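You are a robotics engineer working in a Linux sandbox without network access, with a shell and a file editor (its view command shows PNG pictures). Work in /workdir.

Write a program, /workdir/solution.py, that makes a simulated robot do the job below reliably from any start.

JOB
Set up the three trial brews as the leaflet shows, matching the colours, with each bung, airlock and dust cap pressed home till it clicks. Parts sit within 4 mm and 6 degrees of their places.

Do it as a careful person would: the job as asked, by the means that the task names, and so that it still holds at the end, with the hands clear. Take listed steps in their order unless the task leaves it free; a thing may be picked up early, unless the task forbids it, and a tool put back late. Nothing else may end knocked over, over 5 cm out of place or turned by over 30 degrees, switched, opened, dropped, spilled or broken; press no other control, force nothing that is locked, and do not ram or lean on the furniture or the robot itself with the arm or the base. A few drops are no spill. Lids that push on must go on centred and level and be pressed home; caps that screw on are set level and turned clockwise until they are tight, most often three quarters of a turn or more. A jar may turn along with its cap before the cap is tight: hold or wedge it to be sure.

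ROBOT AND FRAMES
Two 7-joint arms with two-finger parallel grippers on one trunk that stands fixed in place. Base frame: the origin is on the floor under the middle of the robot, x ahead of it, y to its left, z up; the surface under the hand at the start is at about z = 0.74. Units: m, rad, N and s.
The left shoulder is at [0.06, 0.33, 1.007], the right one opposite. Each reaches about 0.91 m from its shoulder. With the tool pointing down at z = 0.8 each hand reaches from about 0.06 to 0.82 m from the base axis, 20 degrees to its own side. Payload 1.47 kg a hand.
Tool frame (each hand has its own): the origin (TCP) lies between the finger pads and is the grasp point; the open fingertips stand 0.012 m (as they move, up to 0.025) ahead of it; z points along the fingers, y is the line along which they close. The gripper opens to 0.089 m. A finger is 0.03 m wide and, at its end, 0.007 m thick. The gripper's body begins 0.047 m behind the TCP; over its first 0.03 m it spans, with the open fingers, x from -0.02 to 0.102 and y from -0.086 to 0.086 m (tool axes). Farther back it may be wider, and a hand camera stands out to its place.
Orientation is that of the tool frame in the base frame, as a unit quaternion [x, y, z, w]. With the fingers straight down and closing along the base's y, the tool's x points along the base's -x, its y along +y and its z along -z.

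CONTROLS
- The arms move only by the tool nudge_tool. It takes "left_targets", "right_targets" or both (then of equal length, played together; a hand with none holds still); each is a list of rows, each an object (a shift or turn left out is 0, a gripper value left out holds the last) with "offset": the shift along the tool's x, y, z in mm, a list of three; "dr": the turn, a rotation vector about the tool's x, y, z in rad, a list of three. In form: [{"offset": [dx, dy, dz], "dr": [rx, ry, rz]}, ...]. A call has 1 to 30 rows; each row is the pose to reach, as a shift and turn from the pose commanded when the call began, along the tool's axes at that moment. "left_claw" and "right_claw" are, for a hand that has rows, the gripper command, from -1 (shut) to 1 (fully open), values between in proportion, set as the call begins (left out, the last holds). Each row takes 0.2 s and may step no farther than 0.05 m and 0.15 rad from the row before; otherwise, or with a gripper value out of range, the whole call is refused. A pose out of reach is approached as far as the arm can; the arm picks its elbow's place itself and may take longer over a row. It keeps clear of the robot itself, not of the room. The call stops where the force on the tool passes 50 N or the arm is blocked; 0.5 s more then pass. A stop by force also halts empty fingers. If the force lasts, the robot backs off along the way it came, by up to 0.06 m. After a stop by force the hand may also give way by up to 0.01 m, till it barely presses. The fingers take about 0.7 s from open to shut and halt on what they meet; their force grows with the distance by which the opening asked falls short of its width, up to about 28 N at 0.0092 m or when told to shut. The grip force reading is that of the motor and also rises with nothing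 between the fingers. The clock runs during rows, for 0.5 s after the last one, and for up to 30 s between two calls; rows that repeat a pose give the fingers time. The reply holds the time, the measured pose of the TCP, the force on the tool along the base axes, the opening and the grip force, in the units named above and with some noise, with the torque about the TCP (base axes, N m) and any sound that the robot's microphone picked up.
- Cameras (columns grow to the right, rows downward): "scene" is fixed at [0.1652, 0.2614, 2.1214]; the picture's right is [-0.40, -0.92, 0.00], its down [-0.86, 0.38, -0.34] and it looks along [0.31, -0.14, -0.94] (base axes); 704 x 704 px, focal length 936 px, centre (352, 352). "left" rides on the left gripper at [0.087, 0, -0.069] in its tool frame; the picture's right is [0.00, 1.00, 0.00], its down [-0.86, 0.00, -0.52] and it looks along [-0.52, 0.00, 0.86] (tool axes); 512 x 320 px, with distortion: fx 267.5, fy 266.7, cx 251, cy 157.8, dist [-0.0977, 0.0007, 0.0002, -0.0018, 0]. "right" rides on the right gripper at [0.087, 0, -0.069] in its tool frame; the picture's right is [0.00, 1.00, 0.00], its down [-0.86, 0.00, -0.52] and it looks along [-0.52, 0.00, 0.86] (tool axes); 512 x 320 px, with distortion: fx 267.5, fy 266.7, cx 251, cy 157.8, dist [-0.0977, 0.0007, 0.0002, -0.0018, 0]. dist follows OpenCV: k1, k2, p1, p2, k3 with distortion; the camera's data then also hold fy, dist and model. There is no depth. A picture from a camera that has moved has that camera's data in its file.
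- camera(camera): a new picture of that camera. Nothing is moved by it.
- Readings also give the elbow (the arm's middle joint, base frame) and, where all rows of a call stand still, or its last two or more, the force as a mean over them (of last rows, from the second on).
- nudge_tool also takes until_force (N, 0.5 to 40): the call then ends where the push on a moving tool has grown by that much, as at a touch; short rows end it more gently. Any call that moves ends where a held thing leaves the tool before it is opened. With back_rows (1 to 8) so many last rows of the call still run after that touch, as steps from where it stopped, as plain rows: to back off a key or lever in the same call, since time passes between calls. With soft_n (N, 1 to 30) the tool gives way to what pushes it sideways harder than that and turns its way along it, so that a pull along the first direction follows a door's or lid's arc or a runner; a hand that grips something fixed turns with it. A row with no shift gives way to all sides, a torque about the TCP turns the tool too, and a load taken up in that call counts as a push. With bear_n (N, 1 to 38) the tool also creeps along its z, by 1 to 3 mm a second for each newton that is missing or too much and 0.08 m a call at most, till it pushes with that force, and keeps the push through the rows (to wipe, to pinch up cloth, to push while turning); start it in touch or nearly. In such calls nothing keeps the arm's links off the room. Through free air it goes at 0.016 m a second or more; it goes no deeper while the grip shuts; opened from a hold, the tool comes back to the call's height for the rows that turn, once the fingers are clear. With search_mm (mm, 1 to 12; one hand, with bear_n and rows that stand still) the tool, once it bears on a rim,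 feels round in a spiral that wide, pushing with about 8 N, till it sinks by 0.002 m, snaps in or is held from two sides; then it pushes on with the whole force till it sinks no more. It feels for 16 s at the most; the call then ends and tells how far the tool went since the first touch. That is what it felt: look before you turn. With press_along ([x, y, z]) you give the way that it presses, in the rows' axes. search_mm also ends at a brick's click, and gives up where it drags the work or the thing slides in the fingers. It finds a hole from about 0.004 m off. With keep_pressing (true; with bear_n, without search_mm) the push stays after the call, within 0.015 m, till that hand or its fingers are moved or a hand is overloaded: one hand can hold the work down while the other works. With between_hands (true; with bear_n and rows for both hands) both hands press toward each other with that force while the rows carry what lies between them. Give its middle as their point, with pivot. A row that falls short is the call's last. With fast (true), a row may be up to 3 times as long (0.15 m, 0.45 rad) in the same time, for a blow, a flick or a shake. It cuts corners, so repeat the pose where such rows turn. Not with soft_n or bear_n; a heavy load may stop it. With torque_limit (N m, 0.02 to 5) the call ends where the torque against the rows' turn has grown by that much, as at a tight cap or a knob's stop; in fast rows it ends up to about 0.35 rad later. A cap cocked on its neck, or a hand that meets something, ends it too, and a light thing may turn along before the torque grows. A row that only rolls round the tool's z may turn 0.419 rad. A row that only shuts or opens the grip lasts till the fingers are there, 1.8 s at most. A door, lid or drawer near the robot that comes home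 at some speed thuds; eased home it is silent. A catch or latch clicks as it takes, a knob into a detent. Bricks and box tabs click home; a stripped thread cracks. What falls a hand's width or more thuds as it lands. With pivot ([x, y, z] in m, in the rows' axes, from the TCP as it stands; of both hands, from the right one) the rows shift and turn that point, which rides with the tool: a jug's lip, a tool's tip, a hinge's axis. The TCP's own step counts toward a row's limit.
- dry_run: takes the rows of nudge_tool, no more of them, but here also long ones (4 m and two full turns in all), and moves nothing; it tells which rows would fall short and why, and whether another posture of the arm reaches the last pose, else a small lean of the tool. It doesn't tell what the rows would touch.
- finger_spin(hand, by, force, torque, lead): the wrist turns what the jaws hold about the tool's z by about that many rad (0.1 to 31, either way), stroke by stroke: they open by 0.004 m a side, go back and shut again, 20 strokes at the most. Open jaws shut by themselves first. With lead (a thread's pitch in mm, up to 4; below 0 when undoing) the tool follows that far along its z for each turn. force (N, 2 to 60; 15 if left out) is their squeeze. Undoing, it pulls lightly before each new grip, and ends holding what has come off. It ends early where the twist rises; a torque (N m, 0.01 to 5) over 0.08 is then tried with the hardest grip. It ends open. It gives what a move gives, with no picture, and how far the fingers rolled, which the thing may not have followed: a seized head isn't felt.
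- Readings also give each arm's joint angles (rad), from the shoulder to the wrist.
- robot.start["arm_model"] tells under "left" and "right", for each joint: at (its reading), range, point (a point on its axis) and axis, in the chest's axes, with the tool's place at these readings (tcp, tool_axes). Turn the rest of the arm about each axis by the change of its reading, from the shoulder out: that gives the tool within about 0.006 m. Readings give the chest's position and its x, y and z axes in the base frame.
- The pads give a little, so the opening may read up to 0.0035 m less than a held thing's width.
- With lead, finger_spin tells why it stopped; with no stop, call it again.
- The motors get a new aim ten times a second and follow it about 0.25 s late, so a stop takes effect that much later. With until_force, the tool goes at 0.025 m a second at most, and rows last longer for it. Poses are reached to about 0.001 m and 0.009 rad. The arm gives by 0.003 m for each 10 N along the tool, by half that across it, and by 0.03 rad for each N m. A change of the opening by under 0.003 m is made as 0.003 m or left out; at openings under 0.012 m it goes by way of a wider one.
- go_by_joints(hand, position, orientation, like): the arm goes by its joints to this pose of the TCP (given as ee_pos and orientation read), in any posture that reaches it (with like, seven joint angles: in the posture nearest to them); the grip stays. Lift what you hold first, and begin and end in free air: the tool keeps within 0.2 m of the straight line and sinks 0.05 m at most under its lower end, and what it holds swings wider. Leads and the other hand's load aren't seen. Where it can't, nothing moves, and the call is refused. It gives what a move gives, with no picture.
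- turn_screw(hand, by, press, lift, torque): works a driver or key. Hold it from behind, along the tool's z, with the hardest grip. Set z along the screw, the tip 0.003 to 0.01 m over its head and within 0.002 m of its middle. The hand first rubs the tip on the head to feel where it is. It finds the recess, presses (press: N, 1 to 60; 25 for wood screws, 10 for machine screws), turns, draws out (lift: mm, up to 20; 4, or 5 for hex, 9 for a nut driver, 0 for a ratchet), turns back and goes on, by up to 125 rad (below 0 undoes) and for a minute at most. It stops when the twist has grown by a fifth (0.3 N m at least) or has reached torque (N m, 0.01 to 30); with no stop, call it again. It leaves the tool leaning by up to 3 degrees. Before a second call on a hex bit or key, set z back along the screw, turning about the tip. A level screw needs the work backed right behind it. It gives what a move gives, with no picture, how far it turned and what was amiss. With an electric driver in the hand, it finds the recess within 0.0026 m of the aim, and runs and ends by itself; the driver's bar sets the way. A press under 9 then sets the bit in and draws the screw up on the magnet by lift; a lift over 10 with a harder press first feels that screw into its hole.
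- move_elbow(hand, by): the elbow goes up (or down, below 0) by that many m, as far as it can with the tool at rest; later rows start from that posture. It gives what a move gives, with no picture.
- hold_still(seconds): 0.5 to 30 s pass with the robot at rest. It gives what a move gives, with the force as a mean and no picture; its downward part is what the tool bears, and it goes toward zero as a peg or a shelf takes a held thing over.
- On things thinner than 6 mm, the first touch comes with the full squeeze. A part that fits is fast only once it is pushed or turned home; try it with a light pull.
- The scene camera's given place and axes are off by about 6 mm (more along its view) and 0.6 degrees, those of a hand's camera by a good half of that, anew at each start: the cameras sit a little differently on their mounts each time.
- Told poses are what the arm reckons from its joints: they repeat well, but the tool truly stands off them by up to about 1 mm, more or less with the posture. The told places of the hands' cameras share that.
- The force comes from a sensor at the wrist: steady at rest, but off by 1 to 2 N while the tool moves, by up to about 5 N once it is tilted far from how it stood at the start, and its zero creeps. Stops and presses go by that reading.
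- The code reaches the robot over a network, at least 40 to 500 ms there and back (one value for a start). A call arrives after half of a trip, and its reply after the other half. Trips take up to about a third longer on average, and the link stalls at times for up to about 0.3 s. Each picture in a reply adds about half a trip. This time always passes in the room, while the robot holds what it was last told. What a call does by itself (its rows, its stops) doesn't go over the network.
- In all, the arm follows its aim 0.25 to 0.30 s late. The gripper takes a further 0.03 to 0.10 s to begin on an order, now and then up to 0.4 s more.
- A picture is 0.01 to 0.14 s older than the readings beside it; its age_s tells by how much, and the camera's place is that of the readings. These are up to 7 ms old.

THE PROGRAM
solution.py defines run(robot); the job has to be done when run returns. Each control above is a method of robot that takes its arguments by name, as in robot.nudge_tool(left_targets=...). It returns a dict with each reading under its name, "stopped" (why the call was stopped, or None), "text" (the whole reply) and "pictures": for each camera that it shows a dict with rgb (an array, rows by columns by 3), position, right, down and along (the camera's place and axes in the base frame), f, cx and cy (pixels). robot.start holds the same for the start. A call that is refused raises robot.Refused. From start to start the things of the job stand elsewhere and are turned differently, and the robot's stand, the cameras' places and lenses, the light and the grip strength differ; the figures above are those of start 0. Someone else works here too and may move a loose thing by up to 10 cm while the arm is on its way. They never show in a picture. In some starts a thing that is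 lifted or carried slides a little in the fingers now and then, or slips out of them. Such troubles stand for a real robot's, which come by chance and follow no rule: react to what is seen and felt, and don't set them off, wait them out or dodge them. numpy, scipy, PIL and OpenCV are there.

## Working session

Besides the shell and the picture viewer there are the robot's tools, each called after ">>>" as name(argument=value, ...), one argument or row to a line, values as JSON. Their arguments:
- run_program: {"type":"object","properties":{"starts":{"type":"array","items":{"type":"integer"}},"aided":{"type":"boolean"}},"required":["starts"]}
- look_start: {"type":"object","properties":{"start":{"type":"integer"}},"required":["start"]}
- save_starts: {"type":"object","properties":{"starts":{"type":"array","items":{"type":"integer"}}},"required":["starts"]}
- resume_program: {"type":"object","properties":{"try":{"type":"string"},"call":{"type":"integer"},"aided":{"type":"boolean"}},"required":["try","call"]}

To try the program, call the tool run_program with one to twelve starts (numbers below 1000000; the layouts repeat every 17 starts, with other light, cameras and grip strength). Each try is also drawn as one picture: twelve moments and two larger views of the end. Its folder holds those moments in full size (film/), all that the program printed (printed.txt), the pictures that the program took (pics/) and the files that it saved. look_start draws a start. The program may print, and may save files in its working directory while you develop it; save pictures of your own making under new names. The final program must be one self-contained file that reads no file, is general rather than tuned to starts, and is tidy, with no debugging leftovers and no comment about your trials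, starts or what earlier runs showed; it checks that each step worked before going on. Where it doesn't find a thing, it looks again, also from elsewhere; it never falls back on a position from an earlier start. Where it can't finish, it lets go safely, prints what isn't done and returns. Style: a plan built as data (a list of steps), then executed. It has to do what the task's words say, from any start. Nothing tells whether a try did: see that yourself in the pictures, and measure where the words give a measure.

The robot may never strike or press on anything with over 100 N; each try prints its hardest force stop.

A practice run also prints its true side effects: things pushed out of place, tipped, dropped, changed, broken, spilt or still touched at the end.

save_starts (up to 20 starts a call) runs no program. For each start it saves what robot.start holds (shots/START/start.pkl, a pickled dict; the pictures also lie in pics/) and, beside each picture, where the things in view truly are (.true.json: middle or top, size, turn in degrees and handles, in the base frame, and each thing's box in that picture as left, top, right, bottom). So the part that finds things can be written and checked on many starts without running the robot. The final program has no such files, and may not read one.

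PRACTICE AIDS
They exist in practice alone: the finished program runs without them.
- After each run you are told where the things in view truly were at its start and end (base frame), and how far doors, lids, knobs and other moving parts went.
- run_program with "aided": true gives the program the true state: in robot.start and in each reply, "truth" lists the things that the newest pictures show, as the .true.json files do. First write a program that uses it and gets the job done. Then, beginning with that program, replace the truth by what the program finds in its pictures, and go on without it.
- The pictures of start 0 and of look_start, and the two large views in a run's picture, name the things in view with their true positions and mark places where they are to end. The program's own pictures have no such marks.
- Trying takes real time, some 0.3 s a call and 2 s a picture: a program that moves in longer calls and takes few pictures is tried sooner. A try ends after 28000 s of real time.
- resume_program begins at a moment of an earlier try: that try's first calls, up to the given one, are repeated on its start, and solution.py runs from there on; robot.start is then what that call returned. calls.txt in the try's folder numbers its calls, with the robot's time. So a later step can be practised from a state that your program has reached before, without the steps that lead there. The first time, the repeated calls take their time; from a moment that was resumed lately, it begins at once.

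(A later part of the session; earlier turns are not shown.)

```bash
cd /workdir && cat src/a_geom.py src/b_kinds.py src/c_kin.py
```

```text
import contextlib
import copy
import itertools
from dataclasses import dataclass, replace
from functools import lru_cache

import cv2
import numpy as np
from scipy import ndimage
from scipy.sparse.csgraph import dijkstra
from scipy.spatial import cKDTree
from scipy.spatial.distance import cdist
from scipy.spatial.transform import Rotation


class Trouble(Exception):
    """Something didn't work out; the step is tried again."""


class NoWay(Trouble):
    """A move can't be made; nothing has happened."""


# ----------------------------------------------------------------------------------------------
# Geometry
# ----------------------------------------------------------------------------------------------
UP = np.array([0.0, 0.0, 1.0])


def norm(v):
    return np.sqrt(np.einsum("...i,...i", v, v))


def unit(v):
    v = np.asarray(v, float)
    return v / np.maximum(norm(v), 1e-12)[..., None]


def turn(vector):
    """The matrix of a rotation vector."""
    return Rotation.from_rotvec(vector).as_matrix()


def turn_of(matrix):
    """The rotation vector of a matrix."""
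    return Rotation.from_matrix(matrix).as_rotvec()


def angle_between(a, b):
    return np.arccos(np.clip(np.sum(unit(a) * unit(b), -1), -1, 1))


def heading(azimuth):
    azimuth = np.asarray(azimuth, float)
    return np.stack([np.cos(azimuth), np.sin(azimuth), np.zeros_like(azimuth)], -1)


def pose(rotation=np.eye(3), position=(0, 0, 0)):
    rotation, position = np.asarray(rotation, float), np.asarray(position, float)
    out = np.zeros(np.broadcast_shapes(rotation.shape[:-2], position.shape[:-1]) + (4, 4))
    out[..., :3, :3], out[..., :3, 3], out[..., 3, 3] = rotation, position, 1
    return out


def level(spots, height=0.0):
    """The poses of things at (x, y, yaw)."""
    spots = np.asarray(spots, float)
    return pose(turn(spots[..., 2:] * UP), spots * (1, 1, 0) + height * UP)


def shifted(frame, by):
    return pose(frame[..., :3, :3], frame[..., :3, 3] + by)


def apply(frame, points):
    """Points given in a frame (or in each of many frames), in the frame's parent."""
    if np.ndim(points) == 1:
        return frame[..., :3, :3] @ points + frame[..., :3, 3]
    return points @ np.swapaxes(frame[..., :3, :3], -1, -2) + frame[..., None, :3, 3]


def blend(start, end, share):
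    """The pose part of the way along the straight line from one pose to another."""
    swing = turn_of(start[:3, :3].T @ end[:3, :3])
    return pose(start[:3, :3] @ turn(swing * share), start[:3, 3] + share * (end[:3, 3] - start[:3, 3]))


def grid(*ranges):
    """All combinations of the values in some ranges, as rows."""
    return np.stack(np.meshgrid(*ranges, indexing="ij"), -1).reshape(-1, len(ranges))


def circle(count):
    return np.arange(count) * 2 * np.pi / count


def ramp(values, zero, one):
    return np.clip((values - zero) / (one - zero), 0, 1)


def frame_along(axis):
    """A rotation whose z is the axis; its x is level."""
    axis = unit(axis)
    side = np.cross(UP, axis) if abs(axis[2]) < 0.9999 else np.cross([0.0, 1.0, 0.0], axis)
    side = unit(side)
    return np.stack([side, np.cross(axis, side), axis], -1)


def leaning(azimuth, lean, side=1):
    """Tool axes that point down but lean towards an azimuth, with the jaws closing level.

    The camera is on the upper side for side 1 and on the lower side for side -1."""
    azimuth, lean, side = np.broadcast_arrays(azimuth, lean, side)
    z = heading(azimuth) * np.sin(lean)[..., None] - UP * np.cos(lean)[..., None]
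    y = -heading(azimuth + np.pi / 2) * side[..., None]
    return np.stack([np.cross(y, z), y, z], -1)


# ----------------------------------------------------------------------------------------------
# The things of the job. Round parts are stacks of cylinders (from, to, radius) above their foot.
# ----------------------------------------------------------------------------------------------
COLOURS = ("red", "yellow", "blue")
HANDS = ("left", "right")
TABLE, BOARD_TOP, WELL_FLOOR, HOLDER_TOP = 0.74, 0.75, 0.754, 0.78
WELLS = np.array([[-0.09, 0, 0], [0, 0, 0], [0.09, 0, 0]])          # on the holder's top
DOT_OFFSET = np.array([0.033, -0.0363, 0])                          # from a well to its coloured dot


@dataclass(frozen=True)
class Kind:
    name: str
    painted: tuple          # what shows in colour
    solid: tuple            # the outer shape
    rims: tuple = ()        # circles (height, radius) that show as edges
    walls: tuple = ()       # cylinders whose sides show as edges
    grips: tuple = ()       # cylinders that the jaws may close on, each with its use
    rests: tuple = ()       # the leans at which it can be put down, the best first
    sinks: float = 0.0      # how deep its foot goes into what is below
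    liquid: bool = False

    @property
    def height(self):
        return self.solid[-1][1]

    @property
    def radius(self):
        return max(radius for _, _, radius in self.solid)

    @property
    def size(self):
        """The radius of a ball round it."""
        return np.hypot(self.height / 2, self.radius)


FOR_ALL, FOR_UPRIGHT, FOR_SHIFTING = range(3)                       # the uses of a grip

BOTTLE = Kind("bottle",
              painted=((0.0045, 0.088, 0.0255), (0.04, 0.0795, 0.029), (0.088, 0.094, 0.024)),
              solid=((0.0, 0.094, 0.029), (0.094, 0.102, 0.025), (0.102, 0.109, 0.019), (0.109, 0.135, 0.0158)),
              rims=((0.0045, 0.0255), (0.04, 0.029), (0.0795, 0.029), (0.094, 0.024), (0.135, 0.0153)),
              walls=((0.0045, 0.04, 0.0255), (0.04, 0.0795, 0.029), (0.112, 0.128, 0.0135)),
              grips=((0.04, 0.08, 0.029, FOR_ALL), (0.116, 0.135, 0.0158, FOR_UPRIGHT)),
              rests=(0, np.pi / 2), sinks=HOLDER_TOP - WELL_FLOOR, liquid=True)
BUNG = Kind("bung",
            painted=((0.0, 0.003, 0.0092), (0.003, 0.014, 0.0105), (0.014, 0.028, 0.015)),
            solid=((0.0, 0.014, 0.0105), (0.014, 0.028, 0.015)),
            rims=((0.0, 0.009), (0.014, 0.015), (0.028, 0.015), (0.028, 0.0045)),
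            walls=((0.003, 0.014, 0.0105), (0.014, 0.028, 0.015)),
            grips=((0.014, 0.028, 0.015, FOR_ALL), (0.001, 0.014, 0.0105, FOR_SHIFTING)),
            rests=(np.pi / 2,), sinks=0.014)
AIRLOCK = Kind("airlock",
               painted=((0.0, 0.046, 0.0038), (0.020, 0.032, 0.0148), (0.045, 0.064, 0.0073)),
               solid=((0.0, 0.020, 0.004), (0.020, 0.072, 0.015)),
               rims=((0.020, 0.0148), (0.032, 0.0148), (0.064, 0.0073), (0.072, 0.0148)),
               walls=((0.0, 0.02, 0.0038), (0.020, 0.072, 0.0148), (0.045, 0.064, 0.0073)),
               grips=((0.024, 0.072, 0.015, FOR_ALL), (0.0, 0.018, 0.004, FOR_SHIFTING)),
               rests=(np.pi / 2,), sinks=0.02)
CAP = Kind("dust cap",
           painted=((0.0, 0.013, 0.018),),
           solid=((0.0, 0.013, 0.018),),
           rims=((0.0, 0.0178), (0.0125, 0.0178)),
           walls=((0.0, 0.013, 0.018),),
           grips=((0.0, 0.013, 0.018, FOR_ALL),),
           rests=(0, np.pi / 2), sinks=0.007)
DOT = Kind("dot", painted=((0.0, 0.0004, 0.0083),), solid=((0.0, 0.0004, 0.0083),))
KINDS = (BOTTLE, BUNG, AIRLOCK, CAP)


def stacked(lower, upper):
    """The shape of one part seated on another."""
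    rise = lower.height - upper.sinks

    def joined(name):
        return getattr(lower, name) + tuple((*(end + rise for end in ends), radius)
                                            for *ends, radius in getattr(upper, name))
    return Kind("brew", joined("painted"), joined("solid"), joined("rims"), joined("walls"), liquid=True)


IN_WELL = replace(BOTTLE, name="brew", painted=((BOTTLE.sinks, *BOTTLE.painted[0][1:]),) + BOTTLE.painted[1:],
                  rims=BOTTLE.rims[1:], walls=BOTTLE.walls[1:])
BREW_WITH = dict(zip(KINDS, itertools.accumulate((IN_WELL,) + KINDS[1:], stacked)))
BELOW = dict(zip(KINDS, (Kind("holder", (), ((0.0, 0.04, 0.06),)), *BREW_WITH.values())))


def distance_to(cylinders, along, across):
    """How far points lie outside a stack of cylinders (below 0: inside)."""
    nearest = np.inf
    for low, high, radius in cylinders:
        beyond, beside = np.abs(along - (low + high) / 2) - (high - low) / 2, across - radius
        outside = np.hypot(np.maximum(beyond, 0), np.maximum(beside, 0))
        nearest = np.minimum(nearest, outside + np.minimum(np.maximum(beyond, beside), 0))
    return nearest


@dataclass(eq=False)
class Part:
    kind: Kind
    colour: str
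    middle: np.ndarray
    axis: np.ndarray        # from the foot to the top

    @classmethod
    def standing(cls, kind, colour, foot, axis=UP):
        return cls(kind, colour, foot + axis * kind.height / 2, axis)

    @property
    def foot(self):
        return self.middle - self.axis * self.kind.height / 2

    @property
    def top(self):
        return self.middle + self.axis * self.kind.height / 2

    @property
    def frame(self):
        return pose(frame_along(self.axis), self.foot)

    @property
    def lean(self):
        return angle_between(self.axis, UP)

    @property
    def lowest(self):
        return min(self.foot[2] + end * self.axis[2] - radius * np.sin(self.lean)
                   for *ends, radius in self.kind.solid for end in ends)

    @property
    def shade(self):
        """The name of the colour map in which it shows."""
        return self.colour + " liquid" * self.kind.liquid

    def moved(self, frame):
        return Part(self.kind, self.colour, apply(frame, self.middle), frame[:3, :3] @ self.axis)

    def balls(self):
        """Balls along its axis that roughly fill it."""
        steps = [(height, radius) for low, high, radius in self.kind.solid
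                 for height in np.linspace(low, high, 2 + int((high - low) / radius))]
        heights, radii = np.array(steps).T
        return self.foot + heights[:, None] * self.axis, radii

    def hull(self):
        """Points round its sides."""
        middles, radii = self.balls()
        return (middles + radii[:, None] * (heading(circle(3)) @ self.frame[:3, :3].T)[np.arange(len(radii)) % 3])

    def bounds(self):
        ends = np.array([self.foot, self.top])
        return ends.min(0) - self.kind.radius, ends.max(0) + self.kind.radius

    def distance(self, points):
        along = (points - self.foot) @ self.axis
        return distance_to(self.kind.solid, along, norm(points - self.foot - along[..., None] * self.axis))

    def __str__(self):
        return f"{self.colour} {self.kind.name}"


@dataclass(eq=False)
class Box:
    frame: np.ndarray       # at its middle
    half: np.ndarray

    @classmethod
    def between(cls, low, high, frame=np.eye(4)):
        low, high = np.array(low, float), np.array(high, float)
        return cls(frame @ pose(position=(low + high) / 2), (high - low) / 2)

    def bounds(self):
        reach = np.abs(self.frame[:3, :3]) @ self.half
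        return self.frame[:3, 3] - reach, self.frame[:3, 3] + reach

    def distance(self, points):
        beyond = np.abs((points - self.frame[:3, 3]) @ self.frame[:3, :3]) - self.half
        return norm(np.maximum(beyond, 0)) + np.minimum(beyond.max(-1), 0)


@dataclass(eq=False)
class Balls:
    middles: np.ndarray
    radii: np.ndarray

    def bounds(self):
        return (self.middles - self.radii[:, None]).min(0), (self.middles + self.radii[:, None]).max(0)

    def distance(self, points):
        return (cdist(points, self.middles) - self.radii).min(1)


@dataclass(eq=False)
class Holder:
    frame: np.ndarray       # at the middle of its top
    colours: tuple          # of its wells

    def well(self, colour):
        """The middle of a well's mouth."""
        return apply(self.frame, WELLS[self.colours.index(colour)])

    def dot(self, colour):
        return Part(DOT, colour, self.well(colour) + self.frame[:3, :3] @ DOT_OFFSET, UP)

    def box(self):
        return Box.between((-0.14, -0.05, TABLE - HOLDER_TOP), (0.14, 0.05, 0), self.frame)


def clearance(things, points, radii=0.0, enough=0.06):
    """For each row of balls: how far they all stay from the things, up to a distance that is enough."""
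    flat, radii = points.reshape(-1, 3), np.broadcast_to(radii, points.shape[:-1]).ravel()
    least, reach = np.full(len(flat), enough), radii + enough
    below, above = (flat - reach[:, None]).T.copy(), (flat + reach[:, None]).T.copy()
    for thing in things:
        low, high = thing.bounds()
        near = np.flatnonzero((below[2] < high[2]) & (below[1] < high[1]) & (above[1] > low[1])
                              & (below[0] < high[0]) & (above[0] > low[0]))
        if len(near):
            least[near] = np.minimum(least[near], thing.distance(flat[near]) - radii[near])
    return least.reshape(points.shape[:-1]).min(-1)


# ----------------------------------------------------------------------------------------------
# Arm kinematics
# ----------------------------------------------------------------------------------------------
class Kinematics:
    """Forward and inverse kinematics of one arm, for many postures at once."""

    MARGIN = 0.2                                                    # kept from the joint limits
    PULL = np.array([0.0, 0.0, 1.0, 0.0, 0.12, 0.0, 0.03])          # how much each joint prefers 0

    def __init__(self, model, chest):
        self.at = np.array(model["at"])
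        self.low, self.high = np.array(model["range"]).T + [[self.MARGIN], [-self.MARGIN]]
        self.points = apply(chest, np.array(model["point"]))
        self.axes = unit(np.array(model["axis"]) @ chest[:3, :3].T)
        axes = Rotation.from_matrix(np.array(model["tool_axes"]).T).as_matrix()
        self.tool = chest @ pose(axes, model["tcp"])
        self.shoulder = self.points[0]
        self.cross = np.array([np.cross(np.eye(3), axis) for axis in self.axes])
        low, high = self.low.copy(), self.high.copy()
        low[[0, 2, 6]], high[[0, 2, 6]] = (-2.0, -0.7, 0), (2.0, 0.7, 0)
        postures = np.random.default_rng(0).uniform(low, high, (40000, 7))
        tools, points, _ = self.forward(postures)
        useful = (points[:, 3, 2] > self.shoulder[2]) & (tools[:, 0, 3] > 0.1) & (tools[:, 2, 2] < 0.4)
        self.seeds, self.seed_tools = postures[useful], tools[useful]
        self.seed_tree = cKDTree(self._key(self.seed_tools))

    @staticmethod
    def _key(tools):
        return np.hstack([tools[:, :3, 3] - 0.2 * tools[:, :3, 2], 0.2 * tools[:, :3, 2]])

    def forward(self, postures):
        """Tool poses, and a point on each joint's axis with that axis."""
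        change = np.atleast_2d(postures) - self.at
        count = len(change)
        rotation, shift = np.tile(np.eye(3), (count, 1, 1)), np.zeros((count, 3))
        points, axes = np.empty((count, 7, 3)), np.empty((count, 7, 3))
        sines, versines = np.sin(change)[..., None, None], 1 - np.cos(change)[..., None, None]
        for j, cross in enumerate(self.cross):
            points[:, j], axes[:, j] = rotation @ self.points[j] + shift, rotation @ self.axes[j]
            rotation = rotation @ (np.eye(3) + sines[:, j] * cross + versines[:, j] * (cross @ cross))
            shift = points[:, j] - rotation @ self.points[j]
        return pose(rotation, shift) @ self.tool, points, axes

    def follow(self, goals, postures, rounds=14, pull=0.0):
        """Postures near the given ones that reach the goals, and whether they do."""
        postures = np.array(postures, float)
        for left in range(rounds, -1, -1):
            tools, points, axes = self.forward(postures)
            swing = Rotation.from_matrix(goals[:, :3, :3] @ np.swapaxes(tools[:, :3, :3], 1, 2)).as_rotvec()
            miss = np.hstack([goals[:, :3, 3] - tools[:, :3, 3], 0.25 * swing])
            if not left:
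                return postures, norm(miss) < 0.001
            levers = np.cross(axes, tools[:, None, :3, 3] - points)
            jacobian = np.concatenate([levers, 0.25 * axes], 2)
            pressed = np.maximum(postures - self.high + 0.2, 0) + np.minimum(postures - self.low - 0.2, 0)
            wish = -(pull * self.PULL * postures + pressed) * (left > 4)
            miss = miss - np.einsum("nji,nj->ni", jacobian, wish)
            gram = np.swapaxes(jacobian, 1, 2) @ jacobian + 2e-4 * np.eye(6)
            step = wish + (jacobian @ np.linalg.solve(gram, miss[..., None]))[..., 0]
            step *= np.minimum(1, 0.6 / np.maximum(np.abs(step).max(1, keepdims=True), 1e-9))
            postures = np.clip(postures + step, self.low, self.high)

    def strain(self, postures):
        """How awkward postures are: twisted, near a limit, stretched or with a straight wrist."""
        _, points, axes = self.forward(postures)
        room = np.minimum(postures - self.low, self.high - postures)
        stretch = norm(points[:, 4] - self.shoulder)
        straight = np.abs(np.sum(axes[:, 4] * axes[:, 6], 1))
        return (0.5 * (self.PULL * postures ** 2).sum(1) + 2 * np.maximum(0.4 - room, 0).sum(1)
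                + 30 * np.maximum(stretch - 0.605, 0) + 15 * np.maximum(straight - 0.95, 0)
                + 10 * np.maximum(self.shoulder[2] + 0.03 - points[:, 3, 2], 0))

    def solve(self, goals, tries=3):
        """For each goal: the least awkward posture and its strain, infinite if there is none."""
        _, nearest = self.seed_tree.query(self._key(goals), tries)
        nearest, many = nearest.ravel(), np.repeat(goals, tries, 0)
        seeds, tools = self.seeds[nearest], self.seed_tools[nearest]
        sense = np.sign(self.axes[6] @ self.tool[:3, 2])
        seeds[:, 6] = sense * np.arctan2(np.sum(many[:, :3, 0] * tools[:, :3, 1], 1),
                                         np.sum(many[:, :3, 0] * tools[:, :3, 0], 1))
        postures, reached = self.follow(many, seeds, pull=0.7)
        strain = np.where(reached, self.strain(postures), np.inf).reshape(-1, tries)
        rows, best = np.arange(len(goals)), strain.argmin(1)
        return postures.reshape(-1, tries, 7)[rows, best], strain[rows, best]
```

```bash
cd /workdir && cat src/h_arm.py src/i_scene.py
```

```text
# ----------------------------------------------------------------------------------------------
# Moving an arm
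# ----------------------------------------------------------------------------------------------
WIDE_OPEN = 0.089
TRAVEL_MARGIN = 0.04
GRIPPER_BOXES = (((-0.021, -0.05, -0.075), (0.021, 0.05, -0.043)), ((-0.038, -0.05, -0.15), (0.038, 0.05, -0.075)),
                 ((-0.058, -0.017, -0.114), (-0.03, 0.017, -0.078)))
GRIPPER_BALLS = ((0.093, 0, -0.079, 0.026), (0.07, 0, -0.096, 0.016), (0.05, 0, -0.11, 0.016), (0, -0.05, -0.165, 0.02),
                 (0, 0, -0.17, 0.048), (0, 0, -0.21, 0.048), (0, 0, -0.25, 0.048), (0, 0, -0.28, 0.05))


@lru_cache
def hand_balls(millimetres):
    """Balls (x, y, z, radius) that cover the hand at an opening, in the tool frame."""
    boxes = finger_boxes(millimetres / 1000) + list(GRIPPER_BOXES)
    covers = [(0.009, 0.0), (0.014, 0.001), (0.02, 0.003), (0.03, 0.004)] * 2 + [(0.03, 0.008)] * 3
    return np.vstack([grid(*(np.linspace(a, b, 2 + int((b - a) / spacing)) for a, b in zip(*box)), [radius])
                      for box, (spacing, radius) in zip(boxes, covers)] + [GRIPPER_BALLS])


def hand_room(things, tools, gap, enough, tips_only=False):
    """How far the hand stays from some things at each of many poses."""
    balls = hand_balls(round(1000 * gap))
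    balls = balls[balls[:, 3] == 0] if tips_only else balls
    return np.concatenate([clearance(things, apply(tools[i:i + 200], balls[:, :3]), balls[:, 3], enough)
                           for i in range(0, len(tools), 200)] + [[]])


class Arm:
    """One arm with its gripper and camera."""

    def __init__(self, robot, readings, hand):
        self.robot, self.readings, self.hand = robot, readings, hand
        chest = pose(np.array(readings["chest axes"]).T, readings["chest position"])
        self.kinematics = Kinematics(readings["arm_model"][hand], chest)
        self.picture = readings["pictures"][hand]
        self.camera = Camera(self.picture, self.tool)
        self.parked = self.kinematics.solve(pose(leaning(0.0, 0.0), self.kinematics.shoulder + (0.22, 0, 0.12))[None])[0][0]
        self.held = None            # the part in the jaws, in the tool frame
        self.clicks = 0

    @property
    def tool(self):
        return pose(Rotation.from_quat(self.read("orientation")).as_matrix(), self.read("ee_pos"))

    @property
    def posture(self):
        return np.array(self.read("joint angles"))

    @property
    def gap(self):
        return min(max(self.read("finger_gap"), 0.0), WIDE_OPEN)

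    @property
    def force(self):
        return np.array(self.read("force"))

    def read(self, name):
        return self.readings[f"{self.hand}_{name}"]

    def call(self, control, **arguments):
        """Runs a control and takes up its readings. Returns why it was stopped, if it was."""
        try:
            reply = getattr(self.robot, control)(**arguments)
        except self.robot.Refused as refusal:
            raise NoWay(f"a move was refused ({refusal})") from refusal
        self.readings.update(reply)
        self.clicks += (reply.get("heard") or "").count("snap")
        stopped = reply.get("stopped") or ""
        if self.held and ("left the tool" in stopped or self.gap < 0.004):
            lost, self.held = self.held, None
            raise Trouble(f"the {lost} slipped out of the fingers")
        return "" if "left the tool" in stopped else stopped

    def nudge(self, rows, **options):
        return self.call("nudge_tool", **{f"{self.hand}_targets": rows}, **options)

    def jaws(self, gap):
        self.nudge([{"offset": [0, 0, 0]}], **{f"{self.hand}_claw": float(np.clip(2 * gap / WIDE_OPEN - 1, -1, 1))})

    def line(self, goal, step=0.02, **options):
        """Goes straight towards a pose. Returns why it was stopped, if it was."""
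        change = np.linalg.inv(self.tool) @ goal
        shift, swing = change[:3, 3], turn_of(change[:3, :3])
        count = int(np.clip(np.ceil(max(norm(shift) / step, norm(swing) / 0.1)), 1, 30))
        return self.nudge([{"offset": (1000 * share * shift).tolist(), "dr": (share * swing).tolist()}
                           for share in np.arange(1, count + 1) / count], **options)

    def move(self, goal, within=0.001, step=0.02):
        """Goes straight to a pose through free air."""
        for _ in range(3):
            stopped = self.line(goal, step)
            if stopped:
                raise Trouble(f"the hand was stopped ({stopped})")
            if norm(self.tool[:3, 3] - goal[:3, 3]) < within:
                return

    def rise(self, by):
        self.move(shifted(self.tool, by), within=0.01, step=0.03)

    def view(self):
        """The latest picture."""
        return View(self.camera, self.picture, self.tool, self.gap)

    def look(self):
        self.call("hold_still", seconds=0.5)
        self.call("camera", camera=self.hand)
        self.picture = self.readings["pictures"][self.hand]
        view = self.view()
        view.paint()
        return view

    def links(self, postures):
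        """Tool poses, and balls that cover the arm from the elbow to the wrist."""
        tools, points, axes = self.kinematics.forward(postures)
        elbow, wrist = points[:, 3], points[:, 5]
        middles = [elbow + share * (wrist - elbow) for share in (0, 0.25, 0.5, 0.75)]
        middles += [wrist + side * 0.05 * axes[:, 5] for side in (-1, 1)]
        return tools, np.stack(middles, 1), np.array([0.085, 0.08, 0.07, 0.07, 0.068, 0.068])

    def body(self, posture):
        """The whole arm as something to keep clear of."""
        tools, middles, radii = self.links(posture)
        upper = np.linspace(self.kinematics.shoulder, middles[0, 0], 4)
        hand = apply(tools[0], np.array([[0, 0, -0.02], [0.03, 0, -0.1], [0, 0, -0.19], [0, 0, -0.27]]))
        return Balls(np.vstack([middles[0], upper, hand]), np.r_[radii, [0.09] * 4, 0.09, 0.1, 0.07, 0.07])

    def room(self, postures, things):
        """Tool poses, and how far the arm, the hand and what it holds stay from some things."""
        tools, middles, radii = self.links(postures)
        rooms = [clearance(things, middles, radii), hand_room(things, tools, self.gap, 0.06)]
        if self.held:
            middles, radii = self.held.balls()
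            rooms.append(clearance(things, apply(tools, middles), radii))
        return tools, np.min(rooms, 0)

    def waypoints(self, start, goal):
        """Postures through which a way between two postures may lead."""
        ends, random = self.kinematics.forward([start, goal])[0], np.random.default_rng(round(self.readings["clock"]))
        tools, seeds = [], []
        for share, rise, back in itertools.product((0, 0.25, 0.5, 0.75, 1), (0.05, 0.13, 0.24), (0, 0.25)):
            tool = blend(*ends, share)
            towards = (self.kinematics.shoulder - tool[:3, 3]) * (1, 1, 0)
            tools.append(shifted(tool, rise * UP + back * (towards + random.normal(0, 0.05, 3))))
            seeds.append(start + share * (goal - start))
        postures, reached = self.kinematics.follow(np.array(tools), seeds)
        return np.vstack([postures[reached], self.parked])

    def route(self, goal, things):
        """Postures that lead to a goal clear of some things, with an open bottle kept about upright."""
        nodes = np.vstack([self.posture, goal, self.waypoints(self.posture, goal)])
        ends, rooms = self.room(nodes[:2], things)

        def leans(tools):
            return angle_between(tools[:, :3, :3] @ self.held.axis, UP) if self.held and self.held.kind.liquid else np.zeros(1)

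        def passable(start, end):
            tools, room = self.room(np.linspace(start, end, 4 + int(np.abs(end - start).max() / 0.05)), things)
            away = norm(tools[:, None, :3, 3] - ends[:, :3, 3])
            needed = np.minimum((np.minimum(rooms - 0.002, 0.7 * rooms) + 0.25 * away).min(1), TRAVEL_MARGIN)
            return np.all(room >= needed) and leans(tools).max() <= leans(ends).max() + 0.4

        lengths, checked = cdist(nodes, nodes) + 0.3, set()
        for _ in range(150):
            distances, onward = dijkstra(lengths, indices=1, return_predecessors=True)
            if np.isinf(distances[0]):
                break
            path = [0]
            while path[-1] != 1:
                path.append(onward[path[-1]])
            for i, j in zip(path, path[1:]):
                if (i, j) not in checked and not passable(nodes[i], nodes[j]):
                    lengths[i, j] = lengths[j, i] = np.inf
                    break
                checked.add((i, j))
            else:
                return nodes[path[1:]]
        raise NoWay("there is no clear way for the arm")

    def swing(self, goal):
        """Goes by the joints to a posture, in several legs where the tool would sag, stray or turn far."""
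        tools = self.kinematics.forward(np.linspace(self.posture, goal, 21))[0]
        places, turning = tools[:, :3, 3], np.abs(goal - self.posture).max()
        strays = norm(places - np.linspace(places[0], places[-1], len(places))).max() > 0.12
        if strays or turning > 2.2 or places[:, 2].min() < places[(0, -1), 2].min() - 0.03:
            self.swing((self.posture + goal) / 2)
            return self.swing(goal)
        stopped = self.call("go_by_joints", hand=self.hand, position=places[-1].tolist(), like=goal.tolist(),
                            orientation=Rotation.from_matrix(tools[-1, :3, :3]).as_quat().tolist())
        if stopped:
            raise Trouble(f"the arm was stopped ({stopped})")

    def travel(self, goal, things):
        if norm((self.kinematics.forward(goal)[0][0] - self.tool).ravel()) > 0.015:
            for posture in self.route(goal, things):
                self.swing(posture)
# ----------------------------------------------------------------------------------------------
# What is known of the table
# ----------------------------------------------------------------------------------------------
def masked(view, parts):
    """A copy of a view without what some parts cover."""
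    view = copy.copy(view)
    view.open = view.open.copy()
    for part in parts:
        where, distance = drawn(view, part, part.kind.solid)
        view.open[where] *= distance > 0.002
    return view


class Scene:
    def __init__(self, arms):
        self.bases = [Balls(arm.kinematics.shoulder - np.arange(0, 0.3, 0.05)[:, None] * UP, np.full(6, 0.085))
                      for arm in arms]
        self.floor = [Box.between((0.15, -1, 0), (1.5, 1, 0.92))]  # until the table has been seen
        self.fixtures = [Box.between((0.85, -1, 0), (1.5, 1, 1.01))]
        self.leaflet, self.cloth, self.table, self.holder = [], [], None, None
        self.loose = {}             # by kind and colour
        self.placed = {colour: [] for colour in COLOURS}
        self.doubted = True         # whether the whole table has to be looked at again

    def brew(self, colour):
        """What stands in a well so far, as one part."""
        return Part.standing(BREW_WITH[self.placed[colour][-1]], colour, self.seat(BOTTLE, colour).foot)

    def seat(self, kind, colour):
        """A part as it is to end."""
        return Part.standing(kind, colour, self.holder.well(colour) + (BREW_WITH[kind].height - kind.height - BOTTLE.sinks) * UP)

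    def parts(self, without=None):
        """The loose parts and the brews, but for the one that a given part is or belongs to."""
        parts = list(self.loose.values()) + [self.brew(colour) for colour in COLOURS if self.placed[colour]]
        return [part for part in parts if not without or part.colour != without.colour or part.distance(without.middle) > 0]

    def furniture(self):
        return self.bases + self.fixtures + self.leaflet + self.cloth + ([self.holder.box()] if self.holder else [])

    def missing(self):
        return [(kind, colour) for kind in KINDS for colour in COLOURS
                if (kind, colour) not in self.loose and kind not in self.placed[colour]]

    def take_in(self, views):
        """Finds everything anew in views of the whole table."""
        if self.table is None:
            table = find_table(views)
            (_, right, _), (back, left, _) = FLOOR_PLAN[table].min(0), FLOOR_PLAN[table].max(0)
            boards = find_boards(views, table)
            self.floor = [Box.between((-0.1, -1.5, 0), (1.5, 1.5, TABLE))] + boards[:2]
            self.fixtures = boards[2:] + [Box.between((back + 0.01, -2, 0), (2, 2, 2.5)),
                                          Box.between((-1, left + 0.03, 0), (2, 2, 2.5)),
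                                          Box.between((-1, -2, 0), (2, right - 0.03, 2.5))]
            self.table = table
        self.leaflet = find_leaflet(views) or self.leaflet
        holder = find_holder(views, self.table)
        self.holder = holder or self.holder
        if self.holder:
            self.cloth = find_cloth(views, self.table, self.floor[1:] + self.leaflet + [self.holder.box()])
            self.loose = {}
            self.search(views)
        self.doubted = not holder
        if not holder:
            raise Trouble("the holder is not in sight")

    def search(self, views):
        """Looks in some views for the parts whose place isn't known."""
        cells = FLOOR_PLAN[np.ix_(self.table.any(1), self.table.any(0))]
        solid = self.leaflet + [self.holder.box()]
        for group, colour in itertools.product((KINDS[:1], KINDS[1:]), COLOURS):
            kinds = [kind for kind in group if (kind, colour) in self.missing()]
            if kinds:
                taken = self.floor[1:] + self.furniture() + [part for part in self.parts()
                                                             if part.colour == colour or part.kind.liquid]
                points = sightings(views, colour + " liquid" * kinds[0].liquid, cells, taken, 3 * len(kinds) + 1)
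                for part in find_parts(views, kinds, colour, points, solid):
                    self.loose[part.kind, colour] = part

    def of(self, views, part):
        """The views that show a part, without what stands before it."""
        others = [other for other in self.parts(without=part) if norm(other.middle - part.middle) < 0.25]
        return [masked(view, [other for other in others if norm(other.middle - view.eye) < norm(part.middle - view.eye)])
                for view in views if showing([view], part.middle) or showing([view], part.top)]

    def review(self, views, wanted):
        """Fits a part and its neighbours to new views, and looks for it if it is no longer there."""
        for key, part in list(self.loose.items()):
            near = self.of(views, part) if norm(part.middle - wanted.middle) < 0.16 else []
            if len(near) > (0 if part is wanted else 2):
                starts = [part] + (guesses(near, part.kind, part.colour, part.middle, [])[:2] if part is wanted else [])
                fits = [settled(near, start) for start in starts]
                fit = max(fits, key=lambda fit: credibility(near, fit))
                if credibility(near, fit) > CREDIBLE:
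                    self.loose[key] = fit
        if self.loose[wanted.kind, wanted.colour] is wanted:
            del self.loose[wanted.kind, wanted.colour]
            self.search(views)

    def fit_brew(self, views, colour):
        """What stands in a well, as the views show it; None if they don't."""
        brew = self.brew(colour)
        near = self.of(views, brew)
        rocking = np.c_[np.eye(3)[:2] * brew.kind.height / 2, np.eye(3)[:2]]
        brew = fit_edges(near, brew, np.vstack([0.1 * SLIDING, 0.02 * UNTURNED[2:], 0.02 * rocking])) if near else None
        return brew if near and credibility(near, brew) > CREDIBLE else None

    def follow(self, views, colour):
        """Finds the holder again in close views, and gives what stands in one of its wells."""
        for anew in (False, True):
            holder = find_holder(views, self.table) if anew else self.holder
            holder, dots = align_holder(views, holder) if holder else (self.holder, 0)
            self.holder = holder
            brew = self.fit_brew(views, colour) if self.placed[colour] else None
            if brew or dots >= 2 and not self.placed[colour]:
                return brew
        self.doubted = True
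        raise Trouble("the holder is not where it was")

    def free_spots(self, count):
        """Places on the table with plenty of room round them."""
        spots = FLOOR_PLAN[ndimage.binary_erosion(self.table, iterations=round(0.1 / CELL))][::7] + TABLE * UP
        scores = (clearance(self.furniture() + self.parts(), spots[:, None] + 0.015 * UP, enough=0.13)
                  + 2 * clearance(self.floor[1:], spots[:, None], enough=0.06)
                  - 0.15 * np.hypot(spots[:, 0] - 0.45, np.abs(spots[:, 1]) - 0.25))
        chosen = []
        for _ in range(count):
            chosen.append(spots[scores.argmax()])
            scores[norm(spots - chosen[-1]) < 0.2] = -np.inf
        return chosen
```

```bash
cd /workdir && cat src/j_plan.py; cat dev_tail.py dev_traces.py replay.py build.py
```

```text
# ----------------------------------------------------------------------------------------------
# Planning how to take, set down and see a part
# ----------------------------------------------------------------------------------------------
SPINS = pose(turn(circle(24)[:, None] * UP))
OPENINGS = ((0.016, 0.0), (0.008, 0.7))                             # wider than the part, and the cost of that
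TOUCHING = 0.0015                                                   # the least room for the hand
HOVER = 0.075                                                       # how far over its goal the hand stops to look
PRESSING_GAP = 0.022


@dataclass(eq=False)
class Hold:
    tool: np.ndarray        # in the part's frame
    width: float
    use: int
    cost: float
    family: tuple           # holds that differ only by a shift


@dataclass(eq=False)
class Reach:
    """A tool pose, and how an arm gets there: from a posture, straight along a way."""
    arm: Arm
    tool: np.ndarray
    way: np.ndarray         # from the goal back to where it begins
    posture: np.ndarray
    opening: float
    cost: float
    hold: Hold = None


def contact(tools, grip):
    """For tool poses round a part's axis: how long a line the pads touch of a cylinder, and the height of its middle."""
    low, high, radius, _ = grip
    heights = np.arange(low + 0.0005, high, 0.001)
    points = apply(np.linalg.inv(tools), grid((-0.004, 0.004), [0], heights))
    depth = fingertip(2 * radius) - points[..., 2]
    touched = ((np.abs(points[..., 0]) < 0.016) & (depth > 0) & (depth < 0.034)).reshape(len(tools), 2, -1).all(1)
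    return 0.001 * touched.sum(1), touched @ heights / np.maximum(touched.sum(1), 1)


@lru_cache
def holds(kind):
    """The ways in which the jaws can hold a kind of part."""
    found, below = [], Part.standing(BELOW[kind], "", (kind.sinks - BELOW[kind].height) * UP)
    whole = Part.standing(kind, "", np.zeros(3))
    for grip, degrees, side, aside in itertools.product(kind.grips, range(0, 181, 15), (1, -1), np.arange(-0.012, 0.013, 0.004)):
        low, high, radius, use = grip
        axes = leaning(0.0, np.radians(degrees), side)
        tools = pose(axes, grid([aside], [0], np.arange(low - 0.02, high + 0.02, (high - low) / 12)) - axes[:, 2] * (fingertip(2 * radius) - 0.015))
        length, middle = contact(tools, grip)
        cost = (1.5 * (1 - np.minimum(length / min(high - low, 0.024), 1)) + 15 * np.abs(middle - (low + high) / 2)
                + 20 * abs(aside) + 0.5 * (degrees / 90) ** 2 + 0.2 * (side < 0))
        possible = (length > 0.0055) & (hand_room([whole], tools, 2 * radius + 0.008, 0.01) > TOUCHING)
        seats = possible & (hand_room([below], tools, 2 * radius, 0.01) > TOUCHING) & (degrees <= 90) & (use != FOR_SHIFTING)
        for chosen, own_use in ((seats, use), (possible & (use != FOR_UPRIGHT) & ~seats.any(), FOR_SHIFTING)):
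            found += [Hold(tools[i], 2 * radius, own_use, cost[i], (low, degrees, side)) for i in np.flatnonzero(chosen)]
    if kind.height < WIDE_OPEN - 0.01:
        for side, aside, depth in itertools.product((1, -1), (-0.008, 0, 0.008), (0.006, 0.011)):
            axes = np.array([[0, 0, 1], [side, 0, 0], [0, side, 0]])
            tool = pose(axes, whole.middle - axes @ (aside, 0, fingertip(kind.height) - depth))
            found.append(Hold(tool, kind.height, FOR_SHIFTING, 1.2 + 30 * abs(aside) - 30 * depth, ("ends", side)))
    return found


@lru_cache
def presses(kind):
    """Tool poses, in a part's frame, with the fingertips on the middle of its top."""
    leans = np.radians((0, 15, 30, 45))
    return [Hold(pose(axes, kind.height * UP - axes @ (-0.016 * (lean > 0), 0, fingertip(PRESSING_GAP))), PRESSING_GAP,
                 FOR_ALL, 2 * lean + 0.3 * (lean > 0), (lean,)) for lean, axes in zip(leans, leaning(0.0, leans))]


def rate(arm, tools, ways, costs, groups, width, opening, things, floor, close):
    """Adds to the costs of tool poses, and gives the postures at the start of their ways.

    The hand keeps well clear of the things, and just clear of the floor and what is close to it on purpose.
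    Costs turn infinite where a pose can't be reached, or where its group has better ones."""
    postures = np.zeros((len(tools), 7))

    def judge(test, kept=len(tools)):
        order = np.lexsort((costs, groups))
        costs[order[np.arange(len(order)) - np.searchsorted(groups[order], groups[order]) >= kept]] = np.inf
        alive = np.flatnonzero(np.isfinite(costs))
        if len(alive):
            costs[alive] += test(alive)

    def penalty(room, ample):
        return np.where(room > TOUCHING, ramp(room, ample, TOUCHING) ** 2, np.inf)

    def reachable(alive):
        there, strain = arm.kinematics.solve(tools[alive], 2)
        postures[alive], reached = arm.kinematics.follow(shifted(tools[alive], ways[alive]), there, 6)
        room = np.minimum(*(clearance(things + floor, *arm.links(ends)[1:]) for ends in (there, postures[alive])))
        return np.where(reached, strain + arm.kinematics.strain(postures[alive]) / 2, np.inf) + penalty(room, 0.04)

    def along_way(alive):
        poses = [shifted(tools[alive], share * ways[alive]) for share in (0, 0.2, 0.5, 1)]
        return (2 * penalty(np.min([hand_room(things, at, opening, 0.012) for at in poses], 0), 0.012)
                + penalty(np.min([hand_room(floor + close, at, opening, 0.004) for at in poses], 0), 0.0035))

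    judge(lambda alive: np.where((tools[alive, 2, 2] < 0.05) & (np.abs(tools[alive, 2, 1]) < 0.55), 2 * np.abs(tools[alive, 2, 1]), np.inf))
    judge(lambda alive: penalty(hand_room(floor, tools[alive], width, 0.004, tips_only=True), 0.0035))
    judge(lambda alive: 0.5 * penalty(hand_room(things, tools[alive], opening, 0.008, tips_only=True), 0.008), kept=40)
    judge(along_way, kept=4)
    judge(reachable, kept=2)
    return postures


def reaches(arm, frames, options, things, floor, close, openings=OPENINGS):
    """The best way to reach each of some holds on a part that may be at any of some frames, the best first."""
    best = {}
    for width, (spare, extra) in itertools.product({hold.width for hold in options}, openings):
        own = [hold for hold in options if hold.width == width]
        if min((reach.cost for reach in best.values()), default=np.inf) < extra + 0.5 and extra:
            continue
        tools = (frames @ np.array([hold.tool for hold in own])[:, None]).reshape(-1, 4, 4)
        across = tools[:, :3, 1]
        ways, opening = HOVER * unit(UP - across * across[:, 2:]), min(width + spare, WIDE_OPEN)
        families = np.unique([str(hold.family) for hold in own], return_inverse=True)[1]
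        groups = (families[:, None] * len(frames) + np.arange(len(frames))).ravel()
        costs = np.repeat([hold.cost + extra for hold in own], len(frames))
        postures = rate(arm, tools, ways, costs, groups, width, opening, things, floor, close)
        costs += 0.1 * norm(postures - arm.posture)
        for i in np.flatnonzero(np.isfinite(costs)):
            hold = own[i // len(frames)]
            if hold not in best or costs[i] < best[hold].cost:
                best[hold] = Reach(arm, tools[i], ways[i], postures[i], opening, costs[i], hold)
    return sorted(best.values(), key=lambda reach: reach.cost)


def best_of_families(found, count=2):
    chosen = []
    for reach in found:
        if sum(other.hold.family == reach.hold.family for other in chosen) < count:
            chosen.append(reach)
    return chosen


def viewpoints(arm, points, things, blockers, like=None):
    """Postures from which the camera has some points in plain sight, with their costs and the directions of sight.

    Those are best in which the tool is turned like a given pose: the camera then errs as it does on the held part."""
    if arm.held and arm.held.kind.liquid:
        axis = arm.tool[:3, :3] @ arm.held.axis
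        axes = SPINS[:, :3, :3] @ turn(unit(np.cross(axis, UP)) * angle_between(axis, UP)) @ arm.tool[:3, :3]
    else:
        axes = leaning(*grid(circle(12), np.radians((-20, 0, 25, 50, 70))).T)
    middle, eye = points.mean(0), arm.camera.on_tool[:3, 3]
    distance = 0.17 + min(norm(points - middle).max(), 0.07)
    spots = np.array([(0.5, 0.36), (0.25, 0.36), (0.75, 0.36), (0.5, 0.2)])
    sights = arm.camera.sight(spots * arm.camera.shape[::-1]) @ arm.camera.on_tool[:3, :3].T
    targets = np.vstack([eye + far * sights for far in distance + np.array((0, 0.06, 0.12))])
    tools = pose(axes[:, None], middle - np.einsum("aij,tj->ati", axes, targets)).reshape(-1, 4, 4)
    slant = angle_between(middle - apply(tools, eye), -UP)
    costs = 3 * (slant - 0.7) ** 2 + np.where(slant > 1.1, np.inf, 0)
    if like is not None:
        across = unit(like[:3, 1] * (1, 1, 0))
        shifts = grid(np.arange(-3, 4) * 0.03, np.arange(-3, 4) * 0.04, np.arange(-2, 3) * 0.035)
        tools = np.concatenate([tools, shifted(like, shifts @ np.array([across, np.cross(UP, across), UP]))])
        costs = np.r_[costs + 3, 4 * norm(shifts)]
    view, eyes = arm.view(), apply(tools, eye)
    view = masked(view, [arm.held.moved(view.tool)] if arm.held else [])
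    seen = sample(cv2.erode(view.open, np.ones((15, 15)), borderValue=0), view.project(apply(view.tool @ np.linalg.inv(tools), points)))
    usable = np.flatnonzero(np.isfinite(costs) & (seen.mean(1) > 0.4))
    if not len(usable):
        return np.zeros((0, 7)), np.zeros(0), np.zeros((0, 3))
    lines = points[:, None] + (eyes[usable, None, None] - points[:, None]) * np.linspace(0.1, 0.7, 7)[:, None]
    seen = seen[usable] * (clearance(blockers, lines, enough=0.004) > 0.002)
    postures, strain = arm.kinematics.solve(tools[usable], 2)
    rays = middle - eyes[usable]
    costs = costs[usable] + strain + 8 * (norm(rays) - distance) + 5 * (1 - seen.mean(1))
    usable = np.flatnonzero(costs < 10)
    usable = usable[arm.room(postures[usable], things)[1] > 0.02] if len(usable) else usable
    return postures[usable], costs[usable], unit(rays[usable])


# ---- dev only
import time, pickle, sys, traceback, os, functools
np.set_printoptions(suppress=True, linewidth=200, precision=3)
TRUE_NAME = {"bottle": "trial bottle", "bung": "bored bung", "airlock": "airlock", "dust cap": "dust cap"}
class Dev:
    out = None; depth = 0; truth = {}; clock = 0; job = None; n = 0; fresh = []; pics = 0
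def log(*a):
    print(f"{Dev.n:4d} {Dev.clock:5.0f} " + " " * Dev.depth + " ".join(str(x) for x in a), file=Dev.out, flush=True)
def mm(v): return np.round(1000 * np.asarray(v), 1).tolist()
def versus(part, fresh=False):
    s = f"{part} at {np.round(part.middle, 3).tolist()} lean {np.degrees(part.lean):.1f} az {np.degrees(np.arctan2(part.axis[1], part.axis[0])):.0f}"
    ts = [t for t in (Dev.fresh if fresh else [t for ts in Dev.truth.values() for t in ts]) if t["name"] == TRUE_NAME.get(part.kind.name)]
    if ts:
        t = min(ts, key=lambda t: norm(part.middle - t["centre"]))
        s += f" | ERR {mm(part.middle - t['centre'])} tilt {t['tilt']}"
    return s
def describe(r):
    if r is None: return None
    T = r.tool
    fam = tuple(x if isinstance(x, (str, int)) else round(float(x), 3) for x in r.hold.family)
    return f"{r.arm.hand[0]} fam{fam} c{r.cost:.1f}(h{r.hold.cost:.1f}) lean{np.degrees(angle_between(T[:3,2],-UP)):.0f} az{np.degrees(np.arctan2(T[1,2],T[0,2])):.0f} op{r.opening*1000:.0f}"
class Proxy:
    def __init__(s, robot, record=True):
        s.robot, s.start, s.Refused = robot, robot.start, robot.Refused
        s.rec = open("rec.pkl", "wb") if record else None
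        s.calls = open("calls.log" if record else os.devnull, "w")
        s.keep(("start", {}, robot.start))
    def keep(s, item):
        name, kw, r = item
        if isinstance(r, dict):
            Dev.clock = r.get("clock", Dev.clock)
            if r.get("truth"):
                Dev.fresh = r["truth"]
                for t in r["truth"]:
                    old = [o for o in Dev.truth.get(t["name"], []) if norm(np.array(o["centre"]) - t["centre"]) > 0.012]
                    Dev.truth[t["name"]] = old + [t]
            r = dict(r, pictures={h: {k: v for k, v in p.items() if k != "rgb"} for h, p in (r.get("pictures") or {}).items()})
        if s.rec: pickle.dump((name, kw, r), s.rec); s.rec.flush()
    def __getattr__(s, name):
        def call(**kw):
            try:
                r = getattr(s.robot, name)(**kw)
            except s.Refused as e:
                s.keep((name, kw, str(e))); log("REFUSED", name, e); raise
            Dev.n += 1
            s.keep((name, kw, r))
            h = kw.get("hand") or ("left" if "left_targets" in kw else "right")
            if name not in ("camera", "hold_still"):
                rows = kw.get(h + "_targets")
                brief = {k: v for k, v in kw.items() if k not in ("hand", "like", "orientation", "position", h + "_targets", "press_along")}
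                line = f"{name} {h} {len(rows) if rows else ''} {np.round(rows[-1]['offset'], 1).tolist() if rows else ''} {brief} -> {r[h + '_ee_pos']} F{r[h + '_force']} M{r[h + '_ft_torque']} gap {r[h + '_finger_gap']} {r['stopped'] or ''} {r.get('heard') or ''}"
                print(Dev.n, Dev.clock, line, file=s.calls, flush=True)
                if r.get("heard") or (r["stopped"] and "until_force" not in kw): log("!", r["stopped"] or "", r.get("heard") or "")
            return r
        return call
def trace(cls, name, before=None, after=None):
    inner = getattr(cls, name, None)
    if inner is None: return
    @functools.wraps(inner)
    def outer(self, *a, **k):
        if before: log(name, before(self, *a, **k)); Dev.depth += 1
        try:
            r = inner(self, *a, **k)
        except Trouble as e:
            if not getattr(e, "logged", 0): log("TROUBLE in", name, ":", e); e.logged = 1
            raise
        finally:
            if before: Dev.depth -= 1
        if after:
            text = after(self, r, *a, **k)
            if text: log("=", name, text)
        return r
    setattr(cls, name, outer)
exec(DEV_TRACES)
real_run = run
def run(robot, record=True):
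    Dev.out = open("log.txt", "w") if record else sys.stdout
    t0 = time.process_time()
    try:
        real_run(Proxy(robot, record))
    except Exception:
        log("CRASH", traceback.format_exc()); print("CRASH", traceback.format_exc()[-300:])
        if not record: raise
    import resource
    log("END cpu", round(time.process_time() - t0), "MB", resource.getrusage(resource.RUSAGE_SELF).ru_maxrss // 1024)
trace(Job, "survey", lambda s: setattr(Dev, "job", s) or "", lambda s, r: f"missing {[(k.name, c) for k, c in s.scene.missing()]} cam {[mm(a.camera.error) for a in s.arms]}")
trace(Job, "place", lambda s, k, c: f"{c} {k.name}")
trace(Job, "press", lambda s, k, c: f"{c} {k.name}")
trace(Job, "make_room", lambda s, p: f"{p}")
trace(Job, "prepare", None, lambda s, r, *a, **k: versus(r[0]) + f" cred {credibility(s.scene.of(r[1], r[0]), r[0]):.2f} {'DETOUR' if r[2].rests is not None else ''} {r[2].cost:.1f} {describe(r[2].pick)}")
trace(Job, "take", None, lambda s, r, p, v, reach: f"gap {reach.arm.gap:.4f} in hand {mm(reach.arm.held.middle)} {reach.arm.held.axis}")
trace(Job, "look_past", None, lambda s, r, arm: arm.held and versus(arm.held.moved(r.tool), True) + f" in hand {mm(arm.held.middle)} {arm.held.axis} gap {arm.gap}")
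trace(Job, "replan", None, lambda s, r, *a: describe(r))
trace(Job, "examine", None, lambda s, r, *a: versus(r))
trace(Scene, "fit_brew", None, lambda s, r, v, c: r and versus(Part.standing(BOTTLE, c, r.foot, r.axis)) + f" cred {credibility(s.of(v, r), r):.2f}" or "NOT SEEN")
trace(Job, "probe", None, lambda s, r, arm, seated, k: f"{1000 * r:.1f} off {mm(arm.tool[:3, 3] - seated[:3, 3])[:2]} F {arm.read('force')}")
trace(Job, "push", None, lambda s, r, arm, seated, f: f"off {mm(arm.tool[:3, 3] - seated[:3, 3])} F {arm.read('force')} clicked {r}")
trace(Job, "set_aside", lambda s, *a: "")
trace(Job, "recover", lambda s, *a: "")
trace(Job, "insert"); trace(Job, "fit")
trace(Arm, "travel")
# usage: exec(open('replay.py').read()); job=replay('runs/014_start10', stop, own=True)  -> runs till call number `stop`, namespace G
import pickle,glob,sys,time,cv2,numpy as np,io,contextlib
from mont import mont
class Stop(BaseException): pass
def records(d):
    f=open(d+'/rec.pkl','rb');out=[]
    while True:
        try: out.append(pickle.load(f))
        except Exception: return out
class Replayer:
    class Refused(Exception): pass
    def __init__(s,d,stop):
        s.d,s.stop,s.n,s.i=d,stop,0,0;s.rec=records(d);s.start=s.fill(s.rec[0][2]);s.files=sorted(glob.glob(d+'/pics/*.png'))[3:]
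    def fill(s,r):
        for h,p in r['pictures'].items(): p['rgb']=cv2.imread(f'{s.d}/pics/000_{h}.png' if s.i==0 else s.files.pop(0))[...,::-1].copy()
        return r
    def __getattr__(s,name):
        def call(**kw):
            s.i+=1
            if s.n>=s.stop or s.i>=len(s.rec): raise Stop()
            nm,k,r=s.rec[s.i]
            if nm!=name: print('DIVERGED at',s.n,nm,name);raise Stop()
            if isinstance(r,str): raise s.Refused(r)
            s.n+=1;return s.fill(r)
        return call
def replay(d,stop=10**9,own=True,quiet=True,patch=None):
    G=globals()
    if own: exec(compile(open(d+'/solution.py').read(),d+'/solution.py','exec'),G)
    else: exec(compile(open('solution.py').read(),'solution.py','exec'),G)
    if patch: patch()
    try:
        with contextlib.redirect_stdout(io.StringIO()) if quiet else contextlib.nullcontext(): G['run'](Replayer(d,stop),record=False)
    except Stop as e:
        G['FRAMES']={};tb=e.__traceback__
        while tb: G['FRAMES'][tb.tb_frame.f_code.co_name]=dict(tb.tb_frame.f_locals);tb=tb.tb_next
    Dev.out=sys.stdout
    return Dev.job
src=open('data.py').read();exec(src[src.index('def overlay'):src.index('def close0')]);exec(src[src.index('def eov'):])
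import glob,sys
s='\n\n'.join(open(f).read().strip('\n')+'\n' for f in sorted(glob.glob('src/*.py')))
if 'dev' in sys.argv: s+=open('dev_tail.py').read().replace('exec(DEV_TRACES)',open('dev_traces.py').read())
open('solution.py','w').write(s);compile(s,'solution.py','exec');print(len(s.split('\n')),'lines')
```

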